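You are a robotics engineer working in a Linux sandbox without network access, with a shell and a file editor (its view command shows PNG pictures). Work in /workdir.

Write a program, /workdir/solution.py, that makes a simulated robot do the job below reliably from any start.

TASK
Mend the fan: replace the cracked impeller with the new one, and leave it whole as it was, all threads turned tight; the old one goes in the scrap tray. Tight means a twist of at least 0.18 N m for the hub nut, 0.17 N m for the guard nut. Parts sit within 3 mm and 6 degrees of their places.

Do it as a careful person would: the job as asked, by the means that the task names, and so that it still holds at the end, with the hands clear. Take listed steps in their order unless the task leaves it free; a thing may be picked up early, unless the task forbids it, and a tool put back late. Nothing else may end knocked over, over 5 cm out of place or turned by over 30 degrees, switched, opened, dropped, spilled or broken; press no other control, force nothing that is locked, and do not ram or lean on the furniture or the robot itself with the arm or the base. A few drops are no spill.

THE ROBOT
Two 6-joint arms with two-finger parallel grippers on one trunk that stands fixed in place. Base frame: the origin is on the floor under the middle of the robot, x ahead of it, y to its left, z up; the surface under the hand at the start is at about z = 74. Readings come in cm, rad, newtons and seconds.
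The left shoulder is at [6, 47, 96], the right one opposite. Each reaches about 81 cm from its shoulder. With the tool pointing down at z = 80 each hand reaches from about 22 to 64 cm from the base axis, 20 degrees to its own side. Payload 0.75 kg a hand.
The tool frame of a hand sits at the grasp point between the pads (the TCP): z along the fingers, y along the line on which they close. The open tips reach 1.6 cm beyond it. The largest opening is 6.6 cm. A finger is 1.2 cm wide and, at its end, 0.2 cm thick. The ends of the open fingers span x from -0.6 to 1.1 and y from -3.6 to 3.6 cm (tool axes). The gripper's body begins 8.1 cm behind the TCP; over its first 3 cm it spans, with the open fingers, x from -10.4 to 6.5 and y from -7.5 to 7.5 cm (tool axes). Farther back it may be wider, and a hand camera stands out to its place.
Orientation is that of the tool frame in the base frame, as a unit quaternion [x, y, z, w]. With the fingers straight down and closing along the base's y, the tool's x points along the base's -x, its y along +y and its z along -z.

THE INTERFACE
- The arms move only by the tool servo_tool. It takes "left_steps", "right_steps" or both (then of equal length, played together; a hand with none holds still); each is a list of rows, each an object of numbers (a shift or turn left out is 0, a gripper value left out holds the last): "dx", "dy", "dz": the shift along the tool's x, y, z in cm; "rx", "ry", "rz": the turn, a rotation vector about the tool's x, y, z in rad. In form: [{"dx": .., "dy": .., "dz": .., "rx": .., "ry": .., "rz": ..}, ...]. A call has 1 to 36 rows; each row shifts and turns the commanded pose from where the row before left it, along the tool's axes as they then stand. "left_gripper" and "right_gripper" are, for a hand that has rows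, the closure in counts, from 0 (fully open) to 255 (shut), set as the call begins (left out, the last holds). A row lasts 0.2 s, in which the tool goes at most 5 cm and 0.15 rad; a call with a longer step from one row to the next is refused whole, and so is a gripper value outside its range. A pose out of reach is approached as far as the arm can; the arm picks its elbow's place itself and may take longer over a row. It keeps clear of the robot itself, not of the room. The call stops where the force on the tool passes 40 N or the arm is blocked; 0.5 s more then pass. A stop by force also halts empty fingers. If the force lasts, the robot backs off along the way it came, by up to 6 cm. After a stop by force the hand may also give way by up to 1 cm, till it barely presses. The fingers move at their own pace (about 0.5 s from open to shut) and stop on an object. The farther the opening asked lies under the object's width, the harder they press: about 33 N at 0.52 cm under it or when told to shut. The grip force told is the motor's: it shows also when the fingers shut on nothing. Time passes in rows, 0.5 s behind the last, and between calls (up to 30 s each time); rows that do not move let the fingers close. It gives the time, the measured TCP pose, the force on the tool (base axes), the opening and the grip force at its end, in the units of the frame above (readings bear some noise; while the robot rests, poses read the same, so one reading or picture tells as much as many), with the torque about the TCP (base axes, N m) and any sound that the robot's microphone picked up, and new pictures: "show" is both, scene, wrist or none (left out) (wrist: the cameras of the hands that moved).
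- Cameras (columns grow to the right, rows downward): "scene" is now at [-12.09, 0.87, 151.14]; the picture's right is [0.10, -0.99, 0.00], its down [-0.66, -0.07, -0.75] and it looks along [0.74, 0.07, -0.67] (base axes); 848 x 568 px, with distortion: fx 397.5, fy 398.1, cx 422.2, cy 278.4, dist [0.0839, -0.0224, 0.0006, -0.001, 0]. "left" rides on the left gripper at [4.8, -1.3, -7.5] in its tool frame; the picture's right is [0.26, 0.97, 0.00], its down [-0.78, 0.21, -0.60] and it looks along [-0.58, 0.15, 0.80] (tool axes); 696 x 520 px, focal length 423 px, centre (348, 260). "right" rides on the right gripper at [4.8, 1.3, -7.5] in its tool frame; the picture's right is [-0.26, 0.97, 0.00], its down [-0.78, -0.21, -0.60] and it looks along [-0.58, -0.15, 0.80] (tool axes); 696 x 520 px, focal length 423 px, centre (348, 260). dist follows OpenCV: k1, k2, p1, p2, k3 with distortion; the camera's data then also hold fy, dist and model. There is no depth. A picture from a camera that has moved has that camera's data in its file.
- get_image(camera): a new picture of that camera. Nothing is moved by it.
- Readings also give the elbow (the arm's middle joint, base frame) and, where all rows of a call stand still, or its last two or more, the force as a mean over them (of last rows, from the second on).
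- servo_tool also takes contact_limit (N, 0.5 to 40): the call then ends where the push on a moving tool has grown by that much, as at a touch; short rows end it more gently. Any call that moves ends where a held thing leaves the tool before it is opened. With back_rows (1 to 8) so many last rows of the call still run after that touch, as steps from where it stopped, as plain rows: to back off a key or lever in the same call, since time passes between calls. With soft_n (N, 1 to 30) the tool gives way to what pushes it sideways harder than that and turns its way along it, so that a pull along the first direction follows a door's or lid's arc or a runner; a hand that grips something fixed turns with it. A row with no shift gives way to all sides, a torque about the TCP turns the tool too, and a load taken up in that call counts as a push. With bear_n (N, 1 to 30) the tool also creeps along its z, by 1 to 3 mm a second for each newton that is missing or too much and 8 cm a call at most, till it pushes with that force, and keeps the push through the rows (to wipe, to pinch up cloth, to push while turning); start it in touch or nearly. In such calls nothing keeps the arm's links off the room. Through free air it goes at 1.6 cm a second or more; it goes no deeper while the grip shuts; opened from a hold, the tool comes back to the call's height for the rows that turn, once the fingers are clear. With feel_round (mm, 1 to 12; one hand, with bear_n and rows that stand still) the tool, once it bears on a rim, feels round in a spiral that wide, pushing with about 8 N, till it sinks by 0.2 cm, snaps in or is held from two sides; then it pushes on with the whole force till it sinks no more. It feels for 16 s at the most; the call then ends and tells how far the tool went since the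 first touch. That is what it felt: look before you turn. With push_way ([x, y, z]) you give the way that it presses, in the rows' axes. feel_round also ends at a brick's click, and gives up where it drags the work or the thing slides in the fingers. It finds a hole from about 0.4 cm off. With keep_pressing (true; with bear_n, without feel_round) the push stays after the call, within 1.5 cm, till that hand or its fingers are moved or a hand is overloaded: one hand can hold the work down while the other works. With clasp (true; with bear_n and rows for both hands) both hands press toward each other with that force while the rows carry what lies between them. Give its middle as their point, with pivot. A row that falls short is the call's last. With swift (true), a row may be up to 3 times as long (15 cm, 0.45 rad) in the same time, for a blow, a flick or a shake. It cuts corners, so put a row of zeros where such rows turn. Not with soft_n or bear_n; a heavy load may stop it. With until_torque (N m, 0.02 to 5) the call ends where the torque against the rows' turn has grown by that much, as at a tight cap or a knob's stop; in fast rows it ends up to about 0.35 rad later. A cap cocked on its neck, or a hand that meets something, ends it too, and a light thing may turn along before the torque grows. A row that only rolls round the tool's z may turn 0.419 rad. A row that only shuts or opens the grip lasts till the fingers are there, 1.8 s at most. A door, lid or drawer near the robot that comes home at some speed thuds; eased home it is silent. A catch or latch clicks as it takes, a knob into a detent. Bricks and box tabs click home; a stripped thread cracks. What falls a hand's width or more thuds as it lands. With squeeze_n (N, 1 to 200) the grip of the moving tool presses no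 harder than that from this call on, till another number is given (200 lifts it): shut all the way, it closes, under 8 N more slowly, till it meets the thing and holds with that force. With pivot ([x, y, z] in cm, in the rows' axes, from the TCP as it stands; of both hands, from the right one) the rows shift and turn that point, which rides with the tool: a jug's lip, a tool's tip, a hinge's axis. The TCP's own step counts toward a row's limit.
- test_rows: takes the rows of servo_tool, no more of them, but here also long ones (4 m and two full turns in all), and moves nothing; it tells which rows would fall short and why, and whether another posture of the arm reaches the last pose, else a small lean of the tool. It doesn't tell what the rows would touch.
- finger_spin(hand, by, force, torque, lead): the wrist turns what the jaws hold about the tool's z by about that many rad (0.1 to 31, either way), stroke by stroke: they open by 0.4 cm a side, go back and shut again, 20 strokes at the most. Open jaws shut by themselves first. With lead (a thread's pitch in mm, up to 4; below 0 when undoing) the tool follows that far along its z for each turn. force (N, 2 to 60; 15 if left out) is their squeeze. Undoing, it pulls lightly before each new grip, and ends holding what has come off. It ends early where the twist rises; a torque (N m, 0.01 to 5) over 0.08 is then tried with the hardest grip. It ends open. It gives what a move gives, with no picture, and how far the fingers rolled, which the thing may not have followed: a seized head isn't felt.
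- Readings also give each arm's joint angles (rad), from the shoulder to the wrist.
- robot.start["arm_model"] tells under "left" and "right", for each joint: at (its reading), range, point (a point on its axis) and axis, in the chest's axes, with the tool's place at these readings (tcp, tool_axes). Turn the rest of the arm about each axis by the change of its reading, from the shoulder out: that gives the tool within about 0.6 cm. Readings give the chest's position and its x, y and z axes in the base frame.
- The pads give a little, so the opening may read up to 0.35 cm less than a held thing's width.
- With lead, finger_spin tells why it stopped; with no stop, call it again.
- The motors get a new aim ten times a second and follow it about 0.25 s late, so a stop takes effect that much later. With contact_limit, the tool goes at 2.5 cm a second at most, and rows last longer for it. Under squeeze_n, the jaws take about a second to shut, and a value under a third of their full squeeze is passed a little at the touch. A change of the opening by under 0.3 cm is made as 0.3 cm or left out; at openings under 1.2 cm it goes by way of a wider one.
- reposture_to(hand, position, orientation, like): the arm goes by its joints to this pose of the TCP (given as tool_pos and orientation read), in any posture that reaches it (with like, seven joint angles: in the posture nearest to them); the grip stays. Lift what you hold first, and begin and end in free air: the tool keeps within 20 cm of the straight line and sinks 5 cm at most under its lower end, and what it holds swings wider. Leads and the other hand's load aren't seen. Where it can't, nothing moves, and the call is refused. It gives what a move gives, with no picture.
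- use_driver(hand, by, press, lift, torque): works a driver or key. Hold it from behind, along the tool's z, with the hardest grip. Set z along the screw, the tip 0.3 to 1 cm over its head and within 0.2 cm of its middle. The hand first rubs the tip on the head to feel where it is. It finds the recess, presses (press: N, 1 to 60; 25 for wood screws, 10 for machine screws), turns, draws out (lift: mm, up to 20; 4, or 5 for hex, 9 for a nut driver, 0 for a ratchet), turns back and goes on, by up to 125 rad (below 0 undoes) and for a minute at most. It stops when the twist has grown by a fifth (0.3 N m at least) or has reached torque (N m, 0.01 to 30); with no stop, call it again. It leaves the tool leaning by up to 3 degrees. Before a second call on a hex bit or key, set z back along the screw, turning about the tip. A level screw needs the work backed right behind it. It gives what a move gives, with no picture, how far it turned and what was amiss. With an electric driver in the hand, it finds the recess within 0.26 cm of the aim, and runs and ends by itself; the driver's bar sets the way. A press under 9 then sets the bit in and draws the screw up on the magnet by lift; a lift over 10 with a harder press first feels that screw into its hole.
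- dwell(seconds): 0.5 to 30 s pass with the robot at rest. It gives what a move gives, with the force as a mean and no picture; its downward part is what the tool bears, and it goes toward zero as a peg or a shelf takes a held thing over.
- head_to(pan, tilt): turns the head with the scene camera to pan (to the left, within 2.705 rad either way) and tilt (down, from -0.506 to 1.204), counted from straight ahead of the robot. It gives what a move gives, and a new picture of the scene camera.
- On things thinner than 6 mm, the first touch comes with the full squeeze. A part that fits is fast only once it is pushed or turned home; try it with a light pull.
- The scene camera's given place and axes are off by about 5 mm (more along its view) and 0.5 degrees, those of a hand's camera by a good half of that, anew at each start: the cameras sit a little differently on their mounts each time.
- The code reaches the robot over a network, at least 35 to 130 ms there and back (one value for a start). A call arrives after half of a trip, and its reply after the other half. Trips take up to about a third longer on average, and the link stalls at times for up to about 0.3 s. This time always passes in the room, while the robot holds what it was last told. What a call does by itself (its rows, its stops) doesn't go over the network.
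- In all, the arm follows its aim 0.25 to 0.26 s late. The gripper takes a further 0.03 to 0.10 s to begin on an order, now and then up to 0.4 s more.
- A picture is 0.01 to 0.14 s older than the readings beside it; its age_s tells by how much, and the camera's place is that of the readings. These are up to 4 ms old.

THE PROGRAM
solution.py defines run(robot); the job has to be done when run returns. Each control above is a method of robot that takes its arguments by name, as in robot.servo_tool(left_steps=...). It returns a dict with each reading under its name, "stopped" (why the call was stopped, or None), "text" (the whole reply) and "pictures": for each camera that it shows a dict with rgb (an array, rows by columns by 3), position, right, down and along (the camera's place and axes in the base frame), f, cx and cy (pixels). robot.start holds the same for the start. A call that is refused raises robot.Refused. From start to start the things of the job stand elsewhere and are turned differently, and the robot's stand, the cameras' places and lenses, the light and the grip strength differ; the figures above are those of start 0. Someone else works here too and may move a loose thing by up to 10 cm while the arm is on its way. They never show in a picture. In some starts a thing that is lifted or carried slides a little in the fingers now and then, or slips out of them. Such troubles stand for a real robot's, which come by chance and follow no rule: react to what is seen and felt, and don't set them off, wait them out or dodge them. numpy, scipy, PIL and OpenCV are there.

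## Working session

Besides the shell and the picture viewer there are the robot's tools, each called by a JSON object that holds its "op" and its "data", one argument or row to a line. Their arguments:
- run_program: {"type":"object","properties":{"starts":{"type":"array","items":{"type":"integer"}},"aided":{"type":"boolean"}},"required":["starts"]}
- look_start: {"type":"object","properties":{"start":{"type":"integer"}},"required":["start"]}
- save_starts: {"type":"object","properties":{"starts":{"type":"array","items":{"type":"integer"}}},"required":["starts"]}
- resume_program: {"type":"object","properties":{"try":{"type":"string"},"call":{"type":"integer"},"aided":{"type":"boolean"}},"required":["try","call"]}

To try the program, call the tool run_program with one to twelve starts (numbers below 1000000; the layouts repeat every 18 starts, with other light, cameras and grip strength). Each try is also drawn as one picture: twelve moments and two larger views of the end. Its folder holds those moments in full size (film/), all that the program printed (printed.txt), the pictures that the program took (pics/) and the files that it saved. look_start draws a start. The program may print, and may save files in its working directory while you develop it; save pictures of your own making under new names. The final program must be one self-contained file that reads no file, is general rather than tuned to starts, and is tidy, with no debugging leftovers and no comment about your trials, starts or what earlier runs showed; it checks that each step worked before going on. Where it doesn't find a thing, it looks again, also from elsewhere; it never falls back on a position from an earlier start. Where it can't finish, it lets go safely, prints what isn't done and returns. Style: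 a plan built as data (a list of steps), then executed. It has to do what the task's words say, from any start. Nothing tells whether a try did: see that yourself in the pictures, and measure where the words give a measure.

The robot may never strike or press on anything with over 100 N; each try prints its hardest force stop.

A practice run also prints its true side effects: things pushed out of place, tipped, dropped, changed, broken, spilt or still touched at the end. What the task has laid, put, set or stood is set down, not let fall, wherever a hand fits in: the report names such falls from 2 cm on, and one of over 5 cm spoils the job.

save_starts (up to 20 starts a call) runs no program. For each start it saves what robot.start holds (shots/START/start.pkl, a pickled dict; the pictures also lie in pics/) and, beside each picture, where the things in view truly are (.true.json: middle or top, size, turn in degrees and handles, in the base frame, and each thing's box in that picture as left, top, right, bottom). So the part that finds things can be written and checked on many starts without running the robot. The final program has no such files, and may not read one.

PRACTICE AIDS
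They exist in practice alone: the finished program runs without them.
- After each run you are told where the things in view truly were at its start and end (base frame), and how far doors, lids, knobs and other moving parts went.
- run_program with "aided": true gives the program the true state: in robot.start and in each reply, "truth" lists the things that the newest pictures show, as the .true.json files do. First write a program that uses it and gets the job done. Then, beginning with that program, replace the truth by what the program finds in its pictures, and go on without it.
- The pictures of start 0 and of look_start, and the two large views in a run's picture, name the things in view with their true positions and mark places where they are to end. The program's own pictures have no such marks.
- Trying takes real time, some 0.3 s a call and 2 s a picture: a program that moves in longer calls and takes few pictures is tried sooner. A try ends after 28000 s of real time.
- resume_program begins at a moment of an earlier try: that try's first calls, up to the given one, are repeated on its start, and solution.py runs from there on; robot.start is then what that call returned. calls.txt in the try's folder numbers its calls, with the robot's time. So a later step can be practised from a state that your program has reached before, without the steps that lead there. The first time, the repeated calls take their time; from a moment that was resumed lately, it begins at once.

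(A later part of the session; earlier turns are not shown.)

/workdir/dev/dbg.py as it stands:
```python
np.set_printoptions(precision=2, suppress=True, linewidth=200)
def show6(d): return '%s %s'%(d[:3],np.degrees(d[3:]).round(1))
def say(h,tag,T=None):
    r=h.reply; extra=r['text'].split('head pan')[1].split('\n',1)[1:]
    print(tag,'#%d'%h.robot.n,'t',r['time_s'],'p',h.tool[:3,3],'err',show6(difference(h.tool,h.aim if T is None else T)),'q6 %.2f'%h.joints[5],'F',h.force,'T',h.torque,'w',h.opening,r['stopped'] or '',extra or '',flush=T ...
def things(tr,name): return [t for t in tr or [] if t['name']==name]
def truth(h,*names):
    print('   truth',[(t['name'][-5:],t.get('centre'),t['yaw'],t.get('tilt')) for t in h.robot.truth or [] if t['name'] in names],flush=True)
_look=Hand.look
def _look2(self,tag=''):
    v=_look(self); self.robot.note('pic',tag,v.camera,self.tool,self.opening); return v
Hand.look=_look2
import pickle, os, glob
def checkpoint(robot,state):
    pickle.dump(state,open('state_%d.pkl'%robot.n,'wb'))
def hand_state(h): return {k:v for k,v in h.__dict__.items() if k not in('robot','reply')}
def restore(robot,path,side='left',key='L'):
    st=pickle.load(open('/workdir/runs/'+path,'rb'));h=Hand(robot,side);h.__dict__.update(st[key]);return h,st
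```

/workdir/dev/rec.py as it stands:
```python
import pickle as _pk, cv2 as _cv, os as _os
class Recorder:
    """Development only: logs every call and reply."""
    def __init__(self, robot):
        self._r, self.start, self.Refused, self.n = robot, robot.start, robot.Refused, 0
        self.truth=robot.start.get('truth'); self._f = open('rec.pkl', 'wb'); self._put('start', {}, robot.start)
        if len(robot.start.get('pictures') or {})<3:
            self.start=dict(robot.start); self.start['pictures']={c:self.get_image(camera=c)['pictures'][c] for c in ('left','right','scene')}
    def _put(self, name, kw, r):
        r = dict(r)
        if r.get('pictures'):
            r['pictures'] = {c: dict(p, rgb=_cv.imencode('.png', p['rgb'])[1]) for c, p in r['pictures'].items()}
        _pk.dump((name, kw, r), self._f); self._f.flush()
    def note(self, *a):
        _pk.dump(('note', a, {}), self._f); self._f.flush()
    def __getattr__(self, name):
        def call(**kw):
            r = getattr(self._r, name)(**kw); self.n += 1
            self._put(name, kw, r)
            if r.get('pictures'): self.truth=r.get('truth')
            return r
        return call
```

{"op": "run_program", "data": {
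  "starts": [9,10,11,12,13,14,15,16,17],
  "aided": true
}}

```text
start 9: the program ran to its end; ended at 22 s after 20 calls; force stops 0; side effects: none; picture: runs/051_start9/film.png
truly, at the start (base frame, cm): fan frame middle [39.2, 12.1, 79.7], turned -62.0 degrees; new impeller middle [36.5, 38.3, 76.0], turned 103.0 degrees; fan guard middle [40.2, 12.6, 86.3], turned -62.0 degrees; hub nut middle [39.2, 12.1, 85.0], turned -62.0 degrees; guard nut middle [48.0, 16.8, 85.7], turned -62.0 degrees; guard nut middle [30.8, 17.3, 85.7], turned -62.0 degrees; guard nut middle [38.9, 2.2, 85.7], turned -62.0 degrees; cracked impeller middle [39.2, 12.1, 81.8], turned -62.0 degrees; fan scrap top [42.1, -22.1, 74.4], turned -121.0 degrees; leaflet middle [68.0, 16.1, 87.3], turned -91.0 degrees; scrap tray middle [42.1, -22.1, 75.7], turned -121.0 degrees
truly, at the end (base frame, cm): fan frame middle [39.2, 12.1, 79.7], turned -62.0 degrees; new impeller middle [36.5, 38.3, 76.0], turned 103.0 degrees; fan guard middle [40.2, 12.6, 86.3], turned -62.0 degrees; guard nut middle [48.0, 16.8, 85.7], turned -62.0 degrees; guard nut middle [30.8, 17.3, 85.7], turned -62.0 degrees; guard nut middle [38.9, 2.2, 85.7], turned -62.0 degrees; cracked impeller middle [39.2, 12.1, 81.8], turned -62.0 degrees; fan scrap top [42.1, -22.1, 74.4], turned -121.0 degrees; scrap tray middle [42.1, -22.1, 75.7], turned -121.0 degrees; torch middle [75.8, -41.0, 76.2], turned -75.0 degrees
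cal 0.9999999999962121 0.9645384778090991

start 10: the program ran to its end; ended at 24 s after 20 calls; force stops 0; side effects: none; picture: runs/051_start10/film.png
truly, at the start (base frame, cm): fan frame middle [44.7, 23.4, 79.7], turned -74.0 degrees; new impeller middle [67.6, 50.6, 76.0], turned -39.0 degrees; fan guard middle [45.7, 23.7, 86.3], turned -74.0 degrees; hub nut middle [44.7, 23.4, 85.0], turned -74.0 degrees; guard nut middle [54.2, 26.1, 85.7], turned -74.0 degrees; guard nut middle [37.6, 30.3, 85.7], turned -74.0 degrees; guard nut middle [42.3, 13.8, 85.7], turned -74.0 degrees; cracked impeller middle [44.7, 23.4, 81.8], turned -74.0 degrees; fan scrap top [43.4, -19.7, 74.4], turned -112.0 degrees; scrap tray middle [43.4, -19.7, 75.7], turned -112.0 degrees
truly, at the end (base frame, cm): fan frame middle [44.7, 23.4, 79.7], turned -74.0 degrees; new impeller middle [67.6, 50.6, 76.0], turned -39.0 degrees; fan guard middle [45.7, 23.7, 86.3], turned -74.0 degrees; guard nut middle [54.2, 26.1, 85.7], turned -74.0 degrees; guard nut middle [37.6, 30.3, 85.7], turned -74.0 degrees; guard nut middle [42.3, 13.8, 85.7], turned -74.0 degrees; cracked impeller middle [44.7, 23.4, 81.8], turned -74.0 degrees; fan scrap top [43.4, -19.7, 74.4], turned -112.0 degrees; scrap tray middle [43.4, -19.7, 75.7], turned -112.0 degrees
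cal 0.9713521035294875 0.9825015984664173

start 11: the program ran to its end; ended at 23 s after 20 calls; force stops 0; side effects: none; picture: runs/051_start11/film.png
truly, at the start (base frame, cm): fan frame middle [38.8, 5.1, 79.7], turned -152.0 degrees; new impeller middle [34.7, 42.7, 76.0], turned -58.0 degrees; fan guard middle [39.3, 4.1, 86.3], turned -152.0 degrees; hub nut middle [38.8, 5.1, 85.0], turned -152.0 degrees; guard nut middle [43.5, -3.7, 85.7], turned -152.0 degrees; guard nut middle [44.0, 13.5, 85.7], turned -152.0 degrees; guard nut middle [28.9, 5.3, 85.7], turned -152.0 degrees; cracked impeller middle [38.8, 5.0, 81.8], turned -152.0 degrees; fan scrap top [39.6, -25.7, 74.4], turned -117.0 degrees; scrap tray middle [39.6, -25.7, 75.7], turned -117.0 degrees
truly, at the end (base frame, cm): fan frame middle [38.8, 5.1, 79.7], turned -152.0 degrees; new impeller middle [34.7, 42.7, 76.0], turned -58.0 degrees; fan guard middle [39.3, 4.1, 86.3], turned -152.0 degrees; guard nut middle [43.5, -3.7, 85.7], turned -152.0 degrees; guard nut middle [44.0, 13.5, 85.7], turned -152.0 degrees; guard nut middle [28.9, 5.3, 85.7], turned -152.0 degrees; cracked impeller middle [38.8, 5.0, 81.8], turned -152.0 degrees; fan scrap top [39.6, -25.7, 74.4], turned -117.0 degrees; scrap tray middle [39.6, -25.7, 75.7], turned -117.0 degrees; leaflet middle [72.0, -5.3, 87.3], turned -96.0 degrees; torch middle [75.8, -41.0, 76.2], turned -75.0 degrees
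cal 0.999940782781628 0.9798568145080861

start 12: the program ran to its end; ended at 23 s after 20 calls; force stops 0; side effects: none; picture: runs/051_start12/film.png
truly, at the start (base frame, cm): fan frame middle [37.2, 10.9, 79.7], turned -111.0 degrees; new impeller middle [34.3, 43.9, 76.0], turned -84.0 degrees; fan guard middle [38.2, 10.6, 86.3], turned -111.0 degrees; hub nut middle [37.2, 10.9, 85.0], turned -111.0 degrees; guard nut middle [46.4, 7.4, 85.7], turned -111.0 degrees; guard nut middle [35.6, 20.7, 85.7], turned -111.0 degrees; guard nut middle [29.5, 4.7, 85.7], turned -111.0 degrees; cracked impeller middle [37.2, 10.9, 81.8], turned -111.0 degrees; fan scrap top [43.5, -17.1, 74.4], turned -87.0 degrees; scrap tray middle [43.5, -17.1, 75.7], turned -87.0 degrees; leaflet middle [65.5, 24.4, 87.3], turned -84.0 degrees
truly, at the end (base frame, cm): fan frame middle [37.2, 10.9, 79.7], turned -111.0 degrees; new impeller middle [34.3, 43.9, 76.0], turned -84.0 degrees; fan guard middle [38.2, 10.6, 86.3], turned -111.0 degrees; hub nut middle [37.2, 10.9, 85.0], turned -111.0 degrees; guard nut middle [46.4, 7.4, 85.7], turned -111.0 degrees; guard nut middle [35.6, 20.7, 85.7], turned -111.0 degrees; guard nut middle [29.5, 4.7, 85.7], turned -111.0 degrees; cracked impeller middle [37.2, 10.9, 81.8], turned -111.0 degrees; fan scrap top [43.5, -17.1, 74.4], turned -87.0 degrees; scrap tray middle [43.5, -17.1, 75.7], turned -87.0 degrees; torch middle [75.8, -31.0, 76.2], turned -75.0 degrees
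cal 0.9984504174064617 0.9805548546629307

start 13: the program ran to its end; ended at 24 s after 20 calls; force stops 0; side effects: none; picture: runs/051_start13/film.png
truly, at the start (base frame, cm): fan frame middle [43.5, 16.4, 79.7], turned -126.0 degrees; new impeller middle [52.3, 42.8, 76.0], turned -81.0 degrees; fan guard middle [44.3, 15.7, 86.3], turned -126.0 degrees; hub nut middle [43.5, 16.4, 85.0], turned -126.0 degrees; guard nut middle [51.5, 10.5, 85.7], turned -126.0 degrees; guard nut middle [44.5, 26.2, 85.7], turned -126.0 degrees; guard nut middle [34.4, 12.4, 85.7], turned -126.0 degrees; cracked impeller middle [43.5, 16.4, 81.8], turned -126.0 degrees; fan scrap top [46.4, -18.1, 74.4], turned -81.0 degrees; scrap tray middle [46.4, -18.1, 75.7], turned -81.0 degrees
truly, at the end (base frame, cm): fan frame middle [43.5, 16.4, 79.7], turned -126.0 degrees; new impeller middle [52.3, 42.8, 76.0], turned -81.0 degrees; fan guard middle [44.3, 15.7, 86.3], turned -126.0 degrees; hub nut middle [43.5, 16.4, 85.0], turned -126.0 degrees; guard nut middle [51.5, 10.5, 85.7], turned -126.0 degrees; guard nut middle [44.5, 26.2, 85.7], turned -126.0 degrees; guard nut middle [34.4, 12.4, 85.7], turned -126.0 degrees; cracked impeller middle [43.5, 16.4, 81.8], turned -126.0 degrees; fan scrap top [46.4, -18.1, 74.4], turned -81.0 degrees; scrap tray middle [46.4, -18.1, 75.7], turned -81.0 degrees; torch middle [80.8, -31.0, 76.2], turned -75.0 degrees; leaflet middle [75.4, 16.2, 87.3], turned -99.0 degrees
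cal 0.9866480995496671 0.9802358962106783

start 14: the program ran to its end; ended at 23 s after 20 calls; force stops 0; side effects: none; picture: runs/051_start14/film.png
truly, at the start (base frame, cm): fan frame middle [41.7, 9.4, 79.7], turned -87.0 degrees; new impeller middle [39.5, 38.4, 76.0], turned -8.0 degrees; fan guard middle [42.7, 9.5, 86.3], turned -87.0 degrees; hub nut middle [41.7, 9.4, 85.0], turned -87.0 degrees; guard nut middle [51.6, 10.0, 85.7], turned -87.0 degrees; guard nut middle [36.3, 17.7, 85.7], turned -87.0 degrees; guard nut middle [37.2, 0.6, 85.7], turned -87.0 degrees; cracked impeller middle [41.7, 9.4, 81.8], turned -87.0 degrees; fan scrap top [41.8, -25.2, 74.4], turned -64.0 degrees; scrap tray middle [41.8, -25.2, 75.7], turned -64.0 degrees; leaflet middle [75.2, 7.6, 87.3], turned -86.0 degrees
truly, at the end (base frame, cm): fan frame middle [41.7, 9.4, 79.7], turned -87.0 degrees; new impeller middle [39.5, 38.4, 76.0], turned -8.0 degrees; fan guard middle [42.7, 9.5, 86.3], turned -87.0 degrees; hub nut middle [41.7, 9.4, 85.0], turned -87.0 degrees; guard nut middle [51.6, 10.0, 85.7], turned -87.0 degrees; guard nut middle [36.3, 17.7, 85.7], turned -87.0 degrees; guard nut middle [37.2, 0.6, 85.7], turned -87.0 degrees; cracked impeller middle [41.7, 9.4, 81.8], turned -87.0 degrees; fan scrap top [41.8, -25.2, 74.4], turned -64.0 degrees; scrap tray middle [41.8, -25.2, 75.7], turned -64.0 degrees; torch middle [80.8, -36.0, 76.2], turned -75.0 degrees
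cal 0.9999999999962121 0.9695186907332355

start 15: the program ran to its end; ended at 22 s after 20 calls; force stops 0; side effects: none; picture: runs/051_start15/film.png
truly, at the start (base frame, cm): fan frame middle [35.5, -0.5, 79.7], turned -89.0 degrees; new impeller middle [37.8, 28.5, 76.0], turned -177.0 degrees; fan guard middle [36.5, -0.5, 86.3], turned -89.0 degrees; hub nut middle [35.5, -0.5, 85.0], turned -89.0 degrees; guard nut middle [45.4, -0.3, 85.7], turned -89.0 degrees; guard nut middle [30.3, 7.9, 85.7], turned -89.0 degrees; guard nut middle [30.7, -9.2, 85.7], turned -89.0 degrees; cracked impeller middle [35.5, -0.5, 81.8], turned -89.0 degrees; fan scrap top [36.9, -30.0, 74.4], turned -86.0 degrees; scrap tray middle [36.9, -30.0, 75.7], turned -86.0 degrees; leaflet middle [72.0, 7.4, 87.3], turned -88.0 degrees
truly, at the end (base frame, cm): fan frame middle [35.5, -0.5, 79.7], turned -89.0 degrees; new impeller middle [37.8, 28.5, 76.0], turned -177.0 degrees; fan guard middle [36.5, -0.5, 86.3], turned -89.0 degrees; hub nut middle [35.5, -0.5, 85.0], turned -89.0 degrees; guard nut middle [45.4, -0.3, 85.7], turned -89.0 degrees; guard nut middle [30.3, 7.9, 85.7], turned -89.0 degrees; guard nut middle [30.7, -9.2, 85.7], turned -89.0 degrees; cracked impeller middle [35.5, -0.5, 81.8], turned -89.0 degrees; fan scrap top [36.9, -30.0, 74.4], turned -86.0 degrees; scrap tray middle [36.9, -30.0, 75.7], turned -86.0 degrees; torch middle [75.8, -41.0, 76.2], turned -75.0 degrees
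cal 0.9999999999962121 0.9693471842380494

start 16: the program ran to its end; ended at 24 s after 20 calls; force stops 0; side effects: none; picture: runs/051_start16/film.png
truly, at the start (base frame, cm): fan frame middle [38.4, 7.4, 79.7], turned -61.0 degrees; new impeller middle [51.4, 34.4, 76.0], turned 90.0 degrees; fan guard middle [39.4, 7.9, 86.3], turned -61.0 degrees; hub nut middle [38.4, 7.4, 85.0], turned -61.0 degrees; guard nut middle [47.1, 12.2, 85.7], turned -61.0 degrees; guard nut middle [30.0, 12.5, 85.7], turned -61.0 degrees; guard nut middle [38.2, -2.5, 85.7], turned -61.0 degrees; cracked impeller middle [38.4, 7.4, 81.8], turned -61.0 degrees; fan scrap top [45.6, -26.2, 74.4], turned -86.0 degrees; scrap tray middle [45.6, -26.2, 75.7], turned -86.0 degrees; leaflet middle [70.2, -6.0, 87.3], turned -89.0 degrees
truly, at the end (base frame, cm): fan frame middle [38.4, 7.4, 79.7], turned -61.0 degrees; new impeller middle [51.4, 34.4, 76.0], turned 90.0 degrees; fan guard middle [39.4, 7.9, 86.3], turned -61.0 degrees; hub nut middle [38.4, 7.4, 85.0], turned -61.0 degrees; guard nut middle [47.1, 12.2, 85.7], turned -61.0 degrees; guard nut middle [30.0, 12.5, 85.7], turned -61.0 degrees; guard nut middle [38.2, -2.5, 85.7], turned -61.0 degrees; cracked impeller middle [38.4, 7.4, 81.8], turned -61.0 degrees; fan scrap top [45.6, -26.2, 74.4], turned -86.0 degrees; scrap tray middle [45.6, -26.2, 75.7], turned -86.0 degrees; leaflet middle [70.2, -6.0, 87.3], turned -89.0 degrees; torch middle [80.8, -41.0, 76.2], turned -75.0 degrees
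cal 0.9924242424204833 0.9633229451612627

start 17: the program ran to its end; ended at 22 s after 20 calls; force stops 0; side effects: none; picture: runs/051_start17/film.png
truly, at the start (base frame, cm): fan frame middle [46.9, 13.2, 79.7], turned -120.0 degrees; new impeller middle [48.2, 46.0, 76.0], turned 138.0 degrees; fan guard middle [47.9, 12.7, 86.3], turned -120.0 degrees; guard nut middle [55.5, 8.3, 85.7], turned -120.0 degrees; guard nut middle [46.9, 23.1, 85.7], turned -120.0 degrees; guard nut middle [38.4, 8.2, 85.7], turned -120.0 degrees; cracked impeller middle [46.9, 13.2, 81.8], turned -120.0 degrees; fan scrap top [42.2, -16.0, 74.4], turned -110.0 degrees; scrap tray middle [42.2, -16.0, 75.7], turned -110.0 degrees
truly, at the end (base frame, cm): fan frame middle [46.9, 13.2, 79.7], turned -120.0 degrees; new impeller middle [48.2, 46.0, 76.0], turned 138.0 degrees; fan guard middle [47.9, 12.7, 86.3], turned -120.0 degrees; guard nut middle [55.5, 8.3, 85.7], turned -120.0 degrees; guard nut middle [46.9, 23.1, 85.7], turned -120.0 degrees; guard nut middle [38.4, 8.2, 85.7], turned -120.0 degrees; cracked impeller middle [46.9, 13.2, 81.8], turned -120.0 degrees; fan scrap top [42.2, -16.0, 74.4], turned -110.0 degrees; scrap tray middle [42.2, -16.0, 75.7], turned -110.0 degrees; leaflet middle [81.7, 5.5, 87.3], turned -90.0 degrees
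cal 0.9914638381978251 0.9999999999962121
```

```bash
cd /workdir && ls && ls src dev && wc -l src/*.py dev/*.py && cat mk.sh && cat src/p1_geometry.py src/p2_vision.py
```

```text
dev
mk.sh
pics
runs
shots
solution.py
src
start0
v
dev:
a1.py
a2.py
base.py
base2.py
dbg.py
e1.py
e10.py
e11.py
e12.py
e13.py
e14.py
e15.py
e16.py
e17.py
e18.py
e19.py
e2.py
e20.py
e21.py
e22.py
e23.py
e24.py
e25.py
e26.py
e27.py
e28.py
e29.py
e3.py
e30.py
e31.py
e32.py
e33.py
e34.py
e35.py
e36.py
e37.py
e38.py
e39.py
e4.py
e40.py
e5.py
e6.py
e7.py
e8.py
e9.py
f1.py
f2.py
f3.py
g1.py
g2.py
k1.py
kin0.py
lab.py
ld.py
lib0.py
m1.py
m10.py
m2.py
m3.py
m4.py
m5.py
m6.py
m7.py
m8.py
m9.py
mont.py
mot1.py
poses.pkl
rec.py
sh.py
t1.py
t2.py
tight.py
top.py
vis0.py

src:
p1_geometry.py
p2_vision.py
p3_shapes.py
p4_hand.py
    63 src/p1_geometry.py
   214 src/p2_vision.py
   121 src/p3_shapes.py
   148 src/p4_hand.py
    14 dev/a1.py
    18 dev/a2.py
    67 dev/base.py
   132 dev/base2.py
    18 dev/dbg.py
    26 dev/e1.py
    10 dev/e10.py
    41 dev/e11.py
    53 dev/e12.py
    37 dev/e13.py
    65 dev/e14.py
    68 dev/e15.py
    83 dev/e16.py
    74 dev/e17.py
    68 dev/e18.py
    79 dev/e19.py
    43 dev/e2.py
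    76 dev/e20.py
    30 dev/e21.py
    22 dev/e22.py
    15 dev/e23.py
    21 dev/e24.py
    29 dev/e25.py
    27 dev/e26.py
    26 dev/e27.py
    38 dev/e28.py
    38 dev/e29.py
    17 dev/e3.py
    20 dev/e30.py
    35 dev/e31.py
    18 dev/e32.py
    19 dev/e33.py
    19 dev/e34.py
    16 dev/e35.py
    20 dev/e36.py
    12 dev/e37.py
    13 dev/e38.py
     9 dev/e39.py
    33 dev/e4.py
    12 dev/e40.py
    22 dev/e5.py
    24 dev/e6.py
    24 dev/e7.py
    27 dev/e8.py
    63 dev/e9.py
    22 dev/f1.py
    27 dev/f2.py
    60 dev/f3.py
    18 dev/g1.py
    17 dev/g2.py
    15 dev/k1.py
    22 dev/kin0.py
    46 dev/lab.py
    13 dev/ld.py
    49 dev/lib0.py
    36 dev/m1.py
    15 dev/m10.py
    79 dev/m2.py
    30 dev/m3.py
    30 dev/m4.py
    18 dev/m5.py
    27 dev/m6.py
    18 dev/m7.py
    18 dev/m8.py
    11 dev/m9.py
    14 dev/mont.py
    62 dev/mot1.py
    22 dev/rec.py
    20 dev/sh.py
    21 dev/t1.py
    11 dev/t2.py
    42 dev/tight.py
    28 dev/top.py
    25 dev/vis0.py
  2983 total
#!/bin/bash
# mk.sh dev/eN.py : experiment build
cd /workdir; cat dev/rec.py src/p[1-4]*.py dev/dbg.py "$@" > solution.py; python3 -c "import solution"
from collections import namedtuple

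import cv2
import numpy as np
from scipy import ndimage
from scipy.spatial.transform import Rotation

TABLE = 74.0
UP = np.array([0.0, 0.0, 1.0])


# ---------------------------------------------------------------- geometry

def pose(p=(0, 0, 0), turn=(0, 0, 0)):
    """A 4 x 4 pose from a place and a rotation vector or matrix."""
    T = np.eye(4)
    turn = np.asarray(turn, float)
    T[:3, :3] = (Rotation.from_matrix(turn) if turn.ndim == 2 else Rotation.from_rotvec(turn)).as_matrix()
    T[:3, 3] = p
    return T


def spin(angle):
    return pose(turn=(0, 0, angle))


def lifted(T, dz):
    return pose((0, 0, dz)) @ T


def apply(T, points):
    return np.asarray(points, float) @ T[:3, :3].T + T[:3, 3]


def rotvec(R):
    return Rotation.from_matrix(R[:3, :3]).as_rotvec()


def difference(A, B):
    """Shift and turn, in the base's axes, that lead from pose B to pose A."""
    return np.r_[A[:3, 3] - B[:3, 3], rotvec(A[:3, :3] @ B[:3, :3].T)]


def nudged(T, step):
    return pose(T[:3, 3] + step[:3], pose(turn=step[3:])[:3, :3] @ T[:3, :3])


def heading(T):
    return np.arctan2(T[1, 0], T[0, 0])


def wrap(angle, period=2 * np.pi):
    return (angle + period / 2) % period - period / 2


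def length(v):
    return float(np.linalg.norm(v))


inverse = np.linalg.inv
DOWNWARD = pose(turn=(np.pi, 0, 0))      # a tool that points down, its x along the x of the thing


# ---------------------------------------------------------------- fitting outlines to pictures

# Points along an outline: place, tangent, outward direction, the radius of a wire (0 for an edge),
# what tells the inside from the outside, and a weight.
Outline = namedtuple("Outline", "points tangents outward radius kind weight")
ANY, BLUE, RED, WHITE, DARK = range(5)


def outline(points, tangents, outward=None, radius=0.0, kind=ANY, weight=1.0):
    ones = np.ones(len(points))
    outward = np.zeros(3) if outward is None else outward
    return Outline(points, tangents * ones[:, None], outward * ones[:, None], radius * ones,
                   (kind * ones).astype(int), weight * ones)


def joined(parts):
    return Outline(*(np.concatenate(field) for field in zip(*parts)))


def only(edges, keep):
    return Outline(*(field[keep] for field in edges))


def placed(T, edges):
    R = T[:3, :3]
    return edges._replace(points=apply(T, edges.points), tangents=edges.tangents @ R.T, outward=edges.outward @ R.T)


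def circle(r, z, count=40, **how):
    a = (np.arange(count) + 0.5) * 2 * np.pi / count
    out = np.c_[np.cos(a), np.sin(a), 0 * a]
    return outline(r * out + z * UP, np.cross(UP, out), out, **how)


def line(a, b, count, **how):
    a, b = np.array(a, float), np.array(b, float)
    return outline(a + (b - a) * ((np.arange(count) + 0.5) / count)[:, None], (b - a) / length(b - a), **how)


def drum(eye, r, bottom, top, count=40, **how):
    """The silhouette of an upright cylinder's two rims, seen from above."""
    rim = circle(r, top, count, **how)
    rim.points[rim.outward @ eye > r, 2] = bottom
    return rim


def behind(eye, points, r, bottom, top, centre=(0, 0)):
    """Which points an upright cylinder hides from the eye."""
    hidden = np.zeros(len(points), bool)
    for z in np.linspace(bottom, top, 7):
        along = (z - points[:, 2]) / (eye[2] - points[:, 2])
        crossing = points + (eye - points) * along[:, None]
        hidden |= (along > 1e-3) & (np.linalg.norm(crossing[:, :2] - centre, axis=1) < r)
    return hidden


class View:
    """A pinhole picture with its camera's pose, and a mask of what is not to be looked at."""

    def __init__(self, picture, camera):
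        self.camera, self.f, self.rgb = camera, picture["f"], picture["rgb"]
        self.centre = np.array([picture["cx"], picture["cy"]]) - 0.5
        tone = cv2.GaussianBlur(np.sqrt(self.rgb.astype(np.float32) + 4), (0, 0), 0.8)
        r, g, b = cv2.split(tone)
        total = r + g + b
        self.tone = tone
        self.insides = cv2.merge([30 * (b - r) / total, 45 * (r - g) / total, 0.5 * b + 15 * (b - r) / total, -total / 3])
        self.masked = np.zeros(tone.shape[:2], np.uint8)
        self.masked[:4] = self.masked[-4:] = self.masked[:, :4] = self.masked[:, -4:] = 1

    def local(self, points):
        return (points - self.camera[:3, 3]) @ self.camera[:3, :3]

    def project(self, points):
        d = self.local(points)
        return self.centre + self.f * d[..., :2] / np.maximum(d[..., 2:], 0.5)

    def on_plane(self, pixels, z):
        rays = np.c_[(np.atleast_2d(pixels) - self.centre) / self.f, np.ones(len(np.atleast_2d(pixels)))] @ self.camera[:3, :3].T
        return self.camera[:3, 3] + rays * ((z - self.camera[2, 3]) / rays[:, 2:])

    def mask(self, pixels, margin=6):
        hull = cv2.convexHull(np.round(pixels).astype(np.int32))
        cv2.fillConvexPoly(self.masked, hull, 1)
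        cv2.polylines(self.masked, [hull], True, 1, 2 * margin)

    def sees(self, points):
        x, y = np.clip(np.round(self.project(points)).astype(int), 0, np.array(self.masked.shape[::-1]) - 1).T
        return (self.masked[y, x] == 0) & (self.local(points)[:, 2] > 2)

    def trace(self, shape, T, clip=True):
        """The outline of a shape at pose T, with its pixels, their outward normals and the wires' half widths."""
        edges = placed(T, shape(apply(inverse(T), self.camera[:3, 3])))
        edges = only(edges, self.sees(edges.points) if clip else self.local(edges.points)[:, 2] > 2)
        pixels = self.project(edges.points)
        along = self.project(edges.points + 0.01 * edges.tangents) - pixels
        normals = along[:, ::-1] * [1, -1] / (np.linalg.norm(along, axis=1)[:, None] + 1e-9)
        normals[((self.project(edges.points + 0.01 * edges.outward) - pixels) * normals).sum(1) < 0] *= -1
        return edges, pixels, normals, edges.radius * self.f / self.local(edges.points)[:, 2]

    def profiles(self, shape, T, reach):
        """How much the picture looks like the outline at each offset across it, from 0 to 1."""
        edges, pixels, normals, half = self.trace(shape, T)
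        if not len(pixels):
            return edges, normals, np.zeros(3), np.zeros((0, 3))
        pad = 2 * int(half.max()) + 4
        steps = np.arange(-2 * reach - pad, 2 * reach + pad + 1) / 2
        beside = (normals[:, ::-1] * [1, -1])[:, None, None] * np.array([-1.5, 0, 1.5])[:, None]
        grid = (pixels[:, None, None] + normals[:, None, None] * steps[:, None, None] + beside).astype(np.float32)
        grid = grid.reshape(len(pixels), -1, 2)

        def slope(image):
            values = cv2.remap(image, grid, None, cv2.INTER_LINEAR, borderMode=cv2.BORDER_REPLICATE)
            return np.gradient(values.reshape(len(pixels), len(steps), 3, -1).mean(2), axis=1)

        rows, index = np.arange(len(pixels))[:, None], np.arange(pad, len(steps) - pad)
        inward, width = -slope(self.insides)[rows[:, 0], :, np.maximum(edges.kind - 1, 0)], np.round(2 * half).astype(int)[:, None]
        wire = np.sqrt(np.maximum(inward[rows, index + width], 0) * np.maximum(-inward[rows, index - width], 0))
        strength = np.where(width > 0, wire, np.maximum(inward[rows, index], 0))
        strength = np.where(edges.kind[:, None] == ANY, np.linalg.norm(slope(self.tone)[rows, index], axis=2), strength)
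        return edges, normals, steps[index], strength / (strength + 0.2)

    def match(self, shape, T, reach):
        """For each point of the outline: the offset to the picture's edge, its weight, and its slope by the pose."""
        edges, normals, steps, strength = self.profiles(shape, T, reach + 1)
        rows = np.arange(len(normals))
        best = (strength * np.exp(-0.25 * (steps / reach) ** 2))[:, 1:-1].argmax(1) + 1
        before, peak, after = (strength[rows, best + k] for k in (-1, 0, 1))
        offset = steps[best] + 0.25 * np.clip((before - after) / np.minimum(before - 2 * peak + after, -1e-9), -2, 2)
        d = self.local(edges.points)
        pull = np.c_[normals, -(normals * d[:, :2]).sum(1) / d[:, 2]] * (self.f / d[:, 2:]) @ self.camera[:3, :3].T
        return offset, np.clip(2.5 * peak - 0.4, 0, 1), edges.weight, np.c_[pull, np.cross(edges.points - T[:3, 3], pull)]


Fit = namedtuple("Fit", "pose support count")


def refine(sights, T, spread, reaches=(8, 6, 4, 3, 2, 2), prior=None):
    """Pulls a pose onto the edges of (view, shape) pairs; spread is the doubt in its six parts (cm and rad, base axes)."""
    prior = T if prior is None else prior
    doubt = 1 / np.square(spread)
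    for reach in reaches:
        offset, clear, weight, slope = (np.concatenate(x) for x in zip(*(v.match(s, T, reach) for v, s in sights)))
        step, known = np.zeros(6), difference(T, prior)
        for scale in (0.6 * reach, 0.4 * reach, 0.25 * reach, 0.25 * reach):
            w = clear * weight / (1 + ((offset - slope @ step) / scale) ** 2) / max(1, reach / 3)
            step = np.linalg.solve(slope.T @ (slope * w[:, None]) + np.diag(doubt), slope.T @ (w * offset) - doubt * known)
        T = nudged(T, step)
    agree = clear * (np.abs(offset - slope @ step) < 1.2)
    return Fit(T, float((agree * weight).sum() / (weight.sum() + 1e-9)), len(offset))


def search(view, shape, guesses, reach, keep=3):
    """The best few of some guessed poses, each slid across the picture by up to reach pixels."""
    blur = 1.5
    slopes = [np.concatenate([cv2.Sobel(cv2.GaussianBlur(image, (0, 0), blur), -1, *order) / 8
                              for image in (view.tone.mean(2, keepdims=True).repeat(2, 2), view.insides)], axis=2)[..., 1:]
              for order in ((1, 0), (0, 1))]
    shifts = np.stack(np.meshgrid(*[np.arange(-reach, reach + 1, 3)] * 2), -1)
    limit = np.array(view.masked.shape[::-1]) - 1
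    found = []
    for T in guesses:
        edges, pixels, normals, half = view.trace(shape, T, clip=False)
        near = np.all((pixels > -reach) & (pixels < limit + reach), axis=1)
        normals[(half > 0) & (np.arange(len(half)) % 2 > 0)] *= -1
        pixels = pixels + normals * np.where(half > 0, np.maximum(half, blur), 0)[:, None]
        edges, pixels, normals = only(edges, near), pixels[near], normals[near]
        x, y = np.moveaxis(np.clip(np.round(pixels).astype(int) + shifts[:, :, None], 0, limit), -1, 0)
        slope = slopes[0][y, x, edges.kind] * normals[:, 0] + slopes[1][y, x, edges.kind] * normals[:, 1]
        strength = np.where(edges.kind == ANY, np.abs(slope), np.maximum(-slope, 0))
        score = ((strength / (strength + 0.15) - 0.2) * (view.masked[y, x] == 0)) @ edges.weight
        peaks = np.argwhere(score == ndimage.maximum_filter(score, 5))
        for i, j in sorted(peaks, key=lambda ij: -score[tuple(ij)])[:keep]:
            middle = edges.points.mean(0) if len(pixels) else T[:3, 3]
            there = view.on_plane(view.project(middle) + shifts[i, j], middle[2])[0]
            found.append((score[i, j], pose(there - middle) @ T))
    return [T for _, T in sorted(found, key=lambda f: -f[0])[:keep]]


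def locate(view, shape, guess, spread, reach=30, turns=(0,), lifts=(0,)):
    """Finds a shape near a guessed pose: a coarse search, then the refinement that the edges bear out best."""
    guesses = [lifted(guess, dz) @ spin(a) for a in turns for dz in lifts]
    fits = [refine([(view, shape)], T, spread) for T in [guess] + search(view, shape, guesses, reach)]
    return max(fits, key=lambda fit: (fit.support - 0.2) * fit.count)


# ---------------------------------------------------------------- the hand's fingers and camera

FINGER_TIP = 1.755


def finger_edges(opening):
    """For each finger: the two corners of its tip, and the directions in which its edges run back."""
    for side in (-1, 1):
        y = side * (opening / 2 - 0.01)
        yield (np.array([0.727, y, FINGER_TIP]), np.array([-0.251, y, FINGER_TIP]), np.array([0, side * 0.213, 0]),
               np.array([0.207, side * 0.419, -1]), np.array([-0.343, side * 0.092, -1]))


def fingers(opening):
    parts = []
    for front, back, thickness, outer, rear in finger_edges(opening):
        parts += [line(front, back, 16), line(back + 0.1 * rear, back + 2 * rear, 25),
                  line(front + thickness + 0.1 * outer, front + thickness + 2 * outer, 25)]
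    return lambda eye: joined(parts)


def mask_fingers(view, tool, opening):
    for front, back, thickness, outer, rear in finger_edges(opening):
        tips = view.project(apply(tool, [front + thickness, back, front]))
        farther = view.project(apply(tool, [front + thickness + outer, back + rear]))
        view.mask(np.r_[tips, tips[:2] + 40 * (farther - tips[:2])])
```

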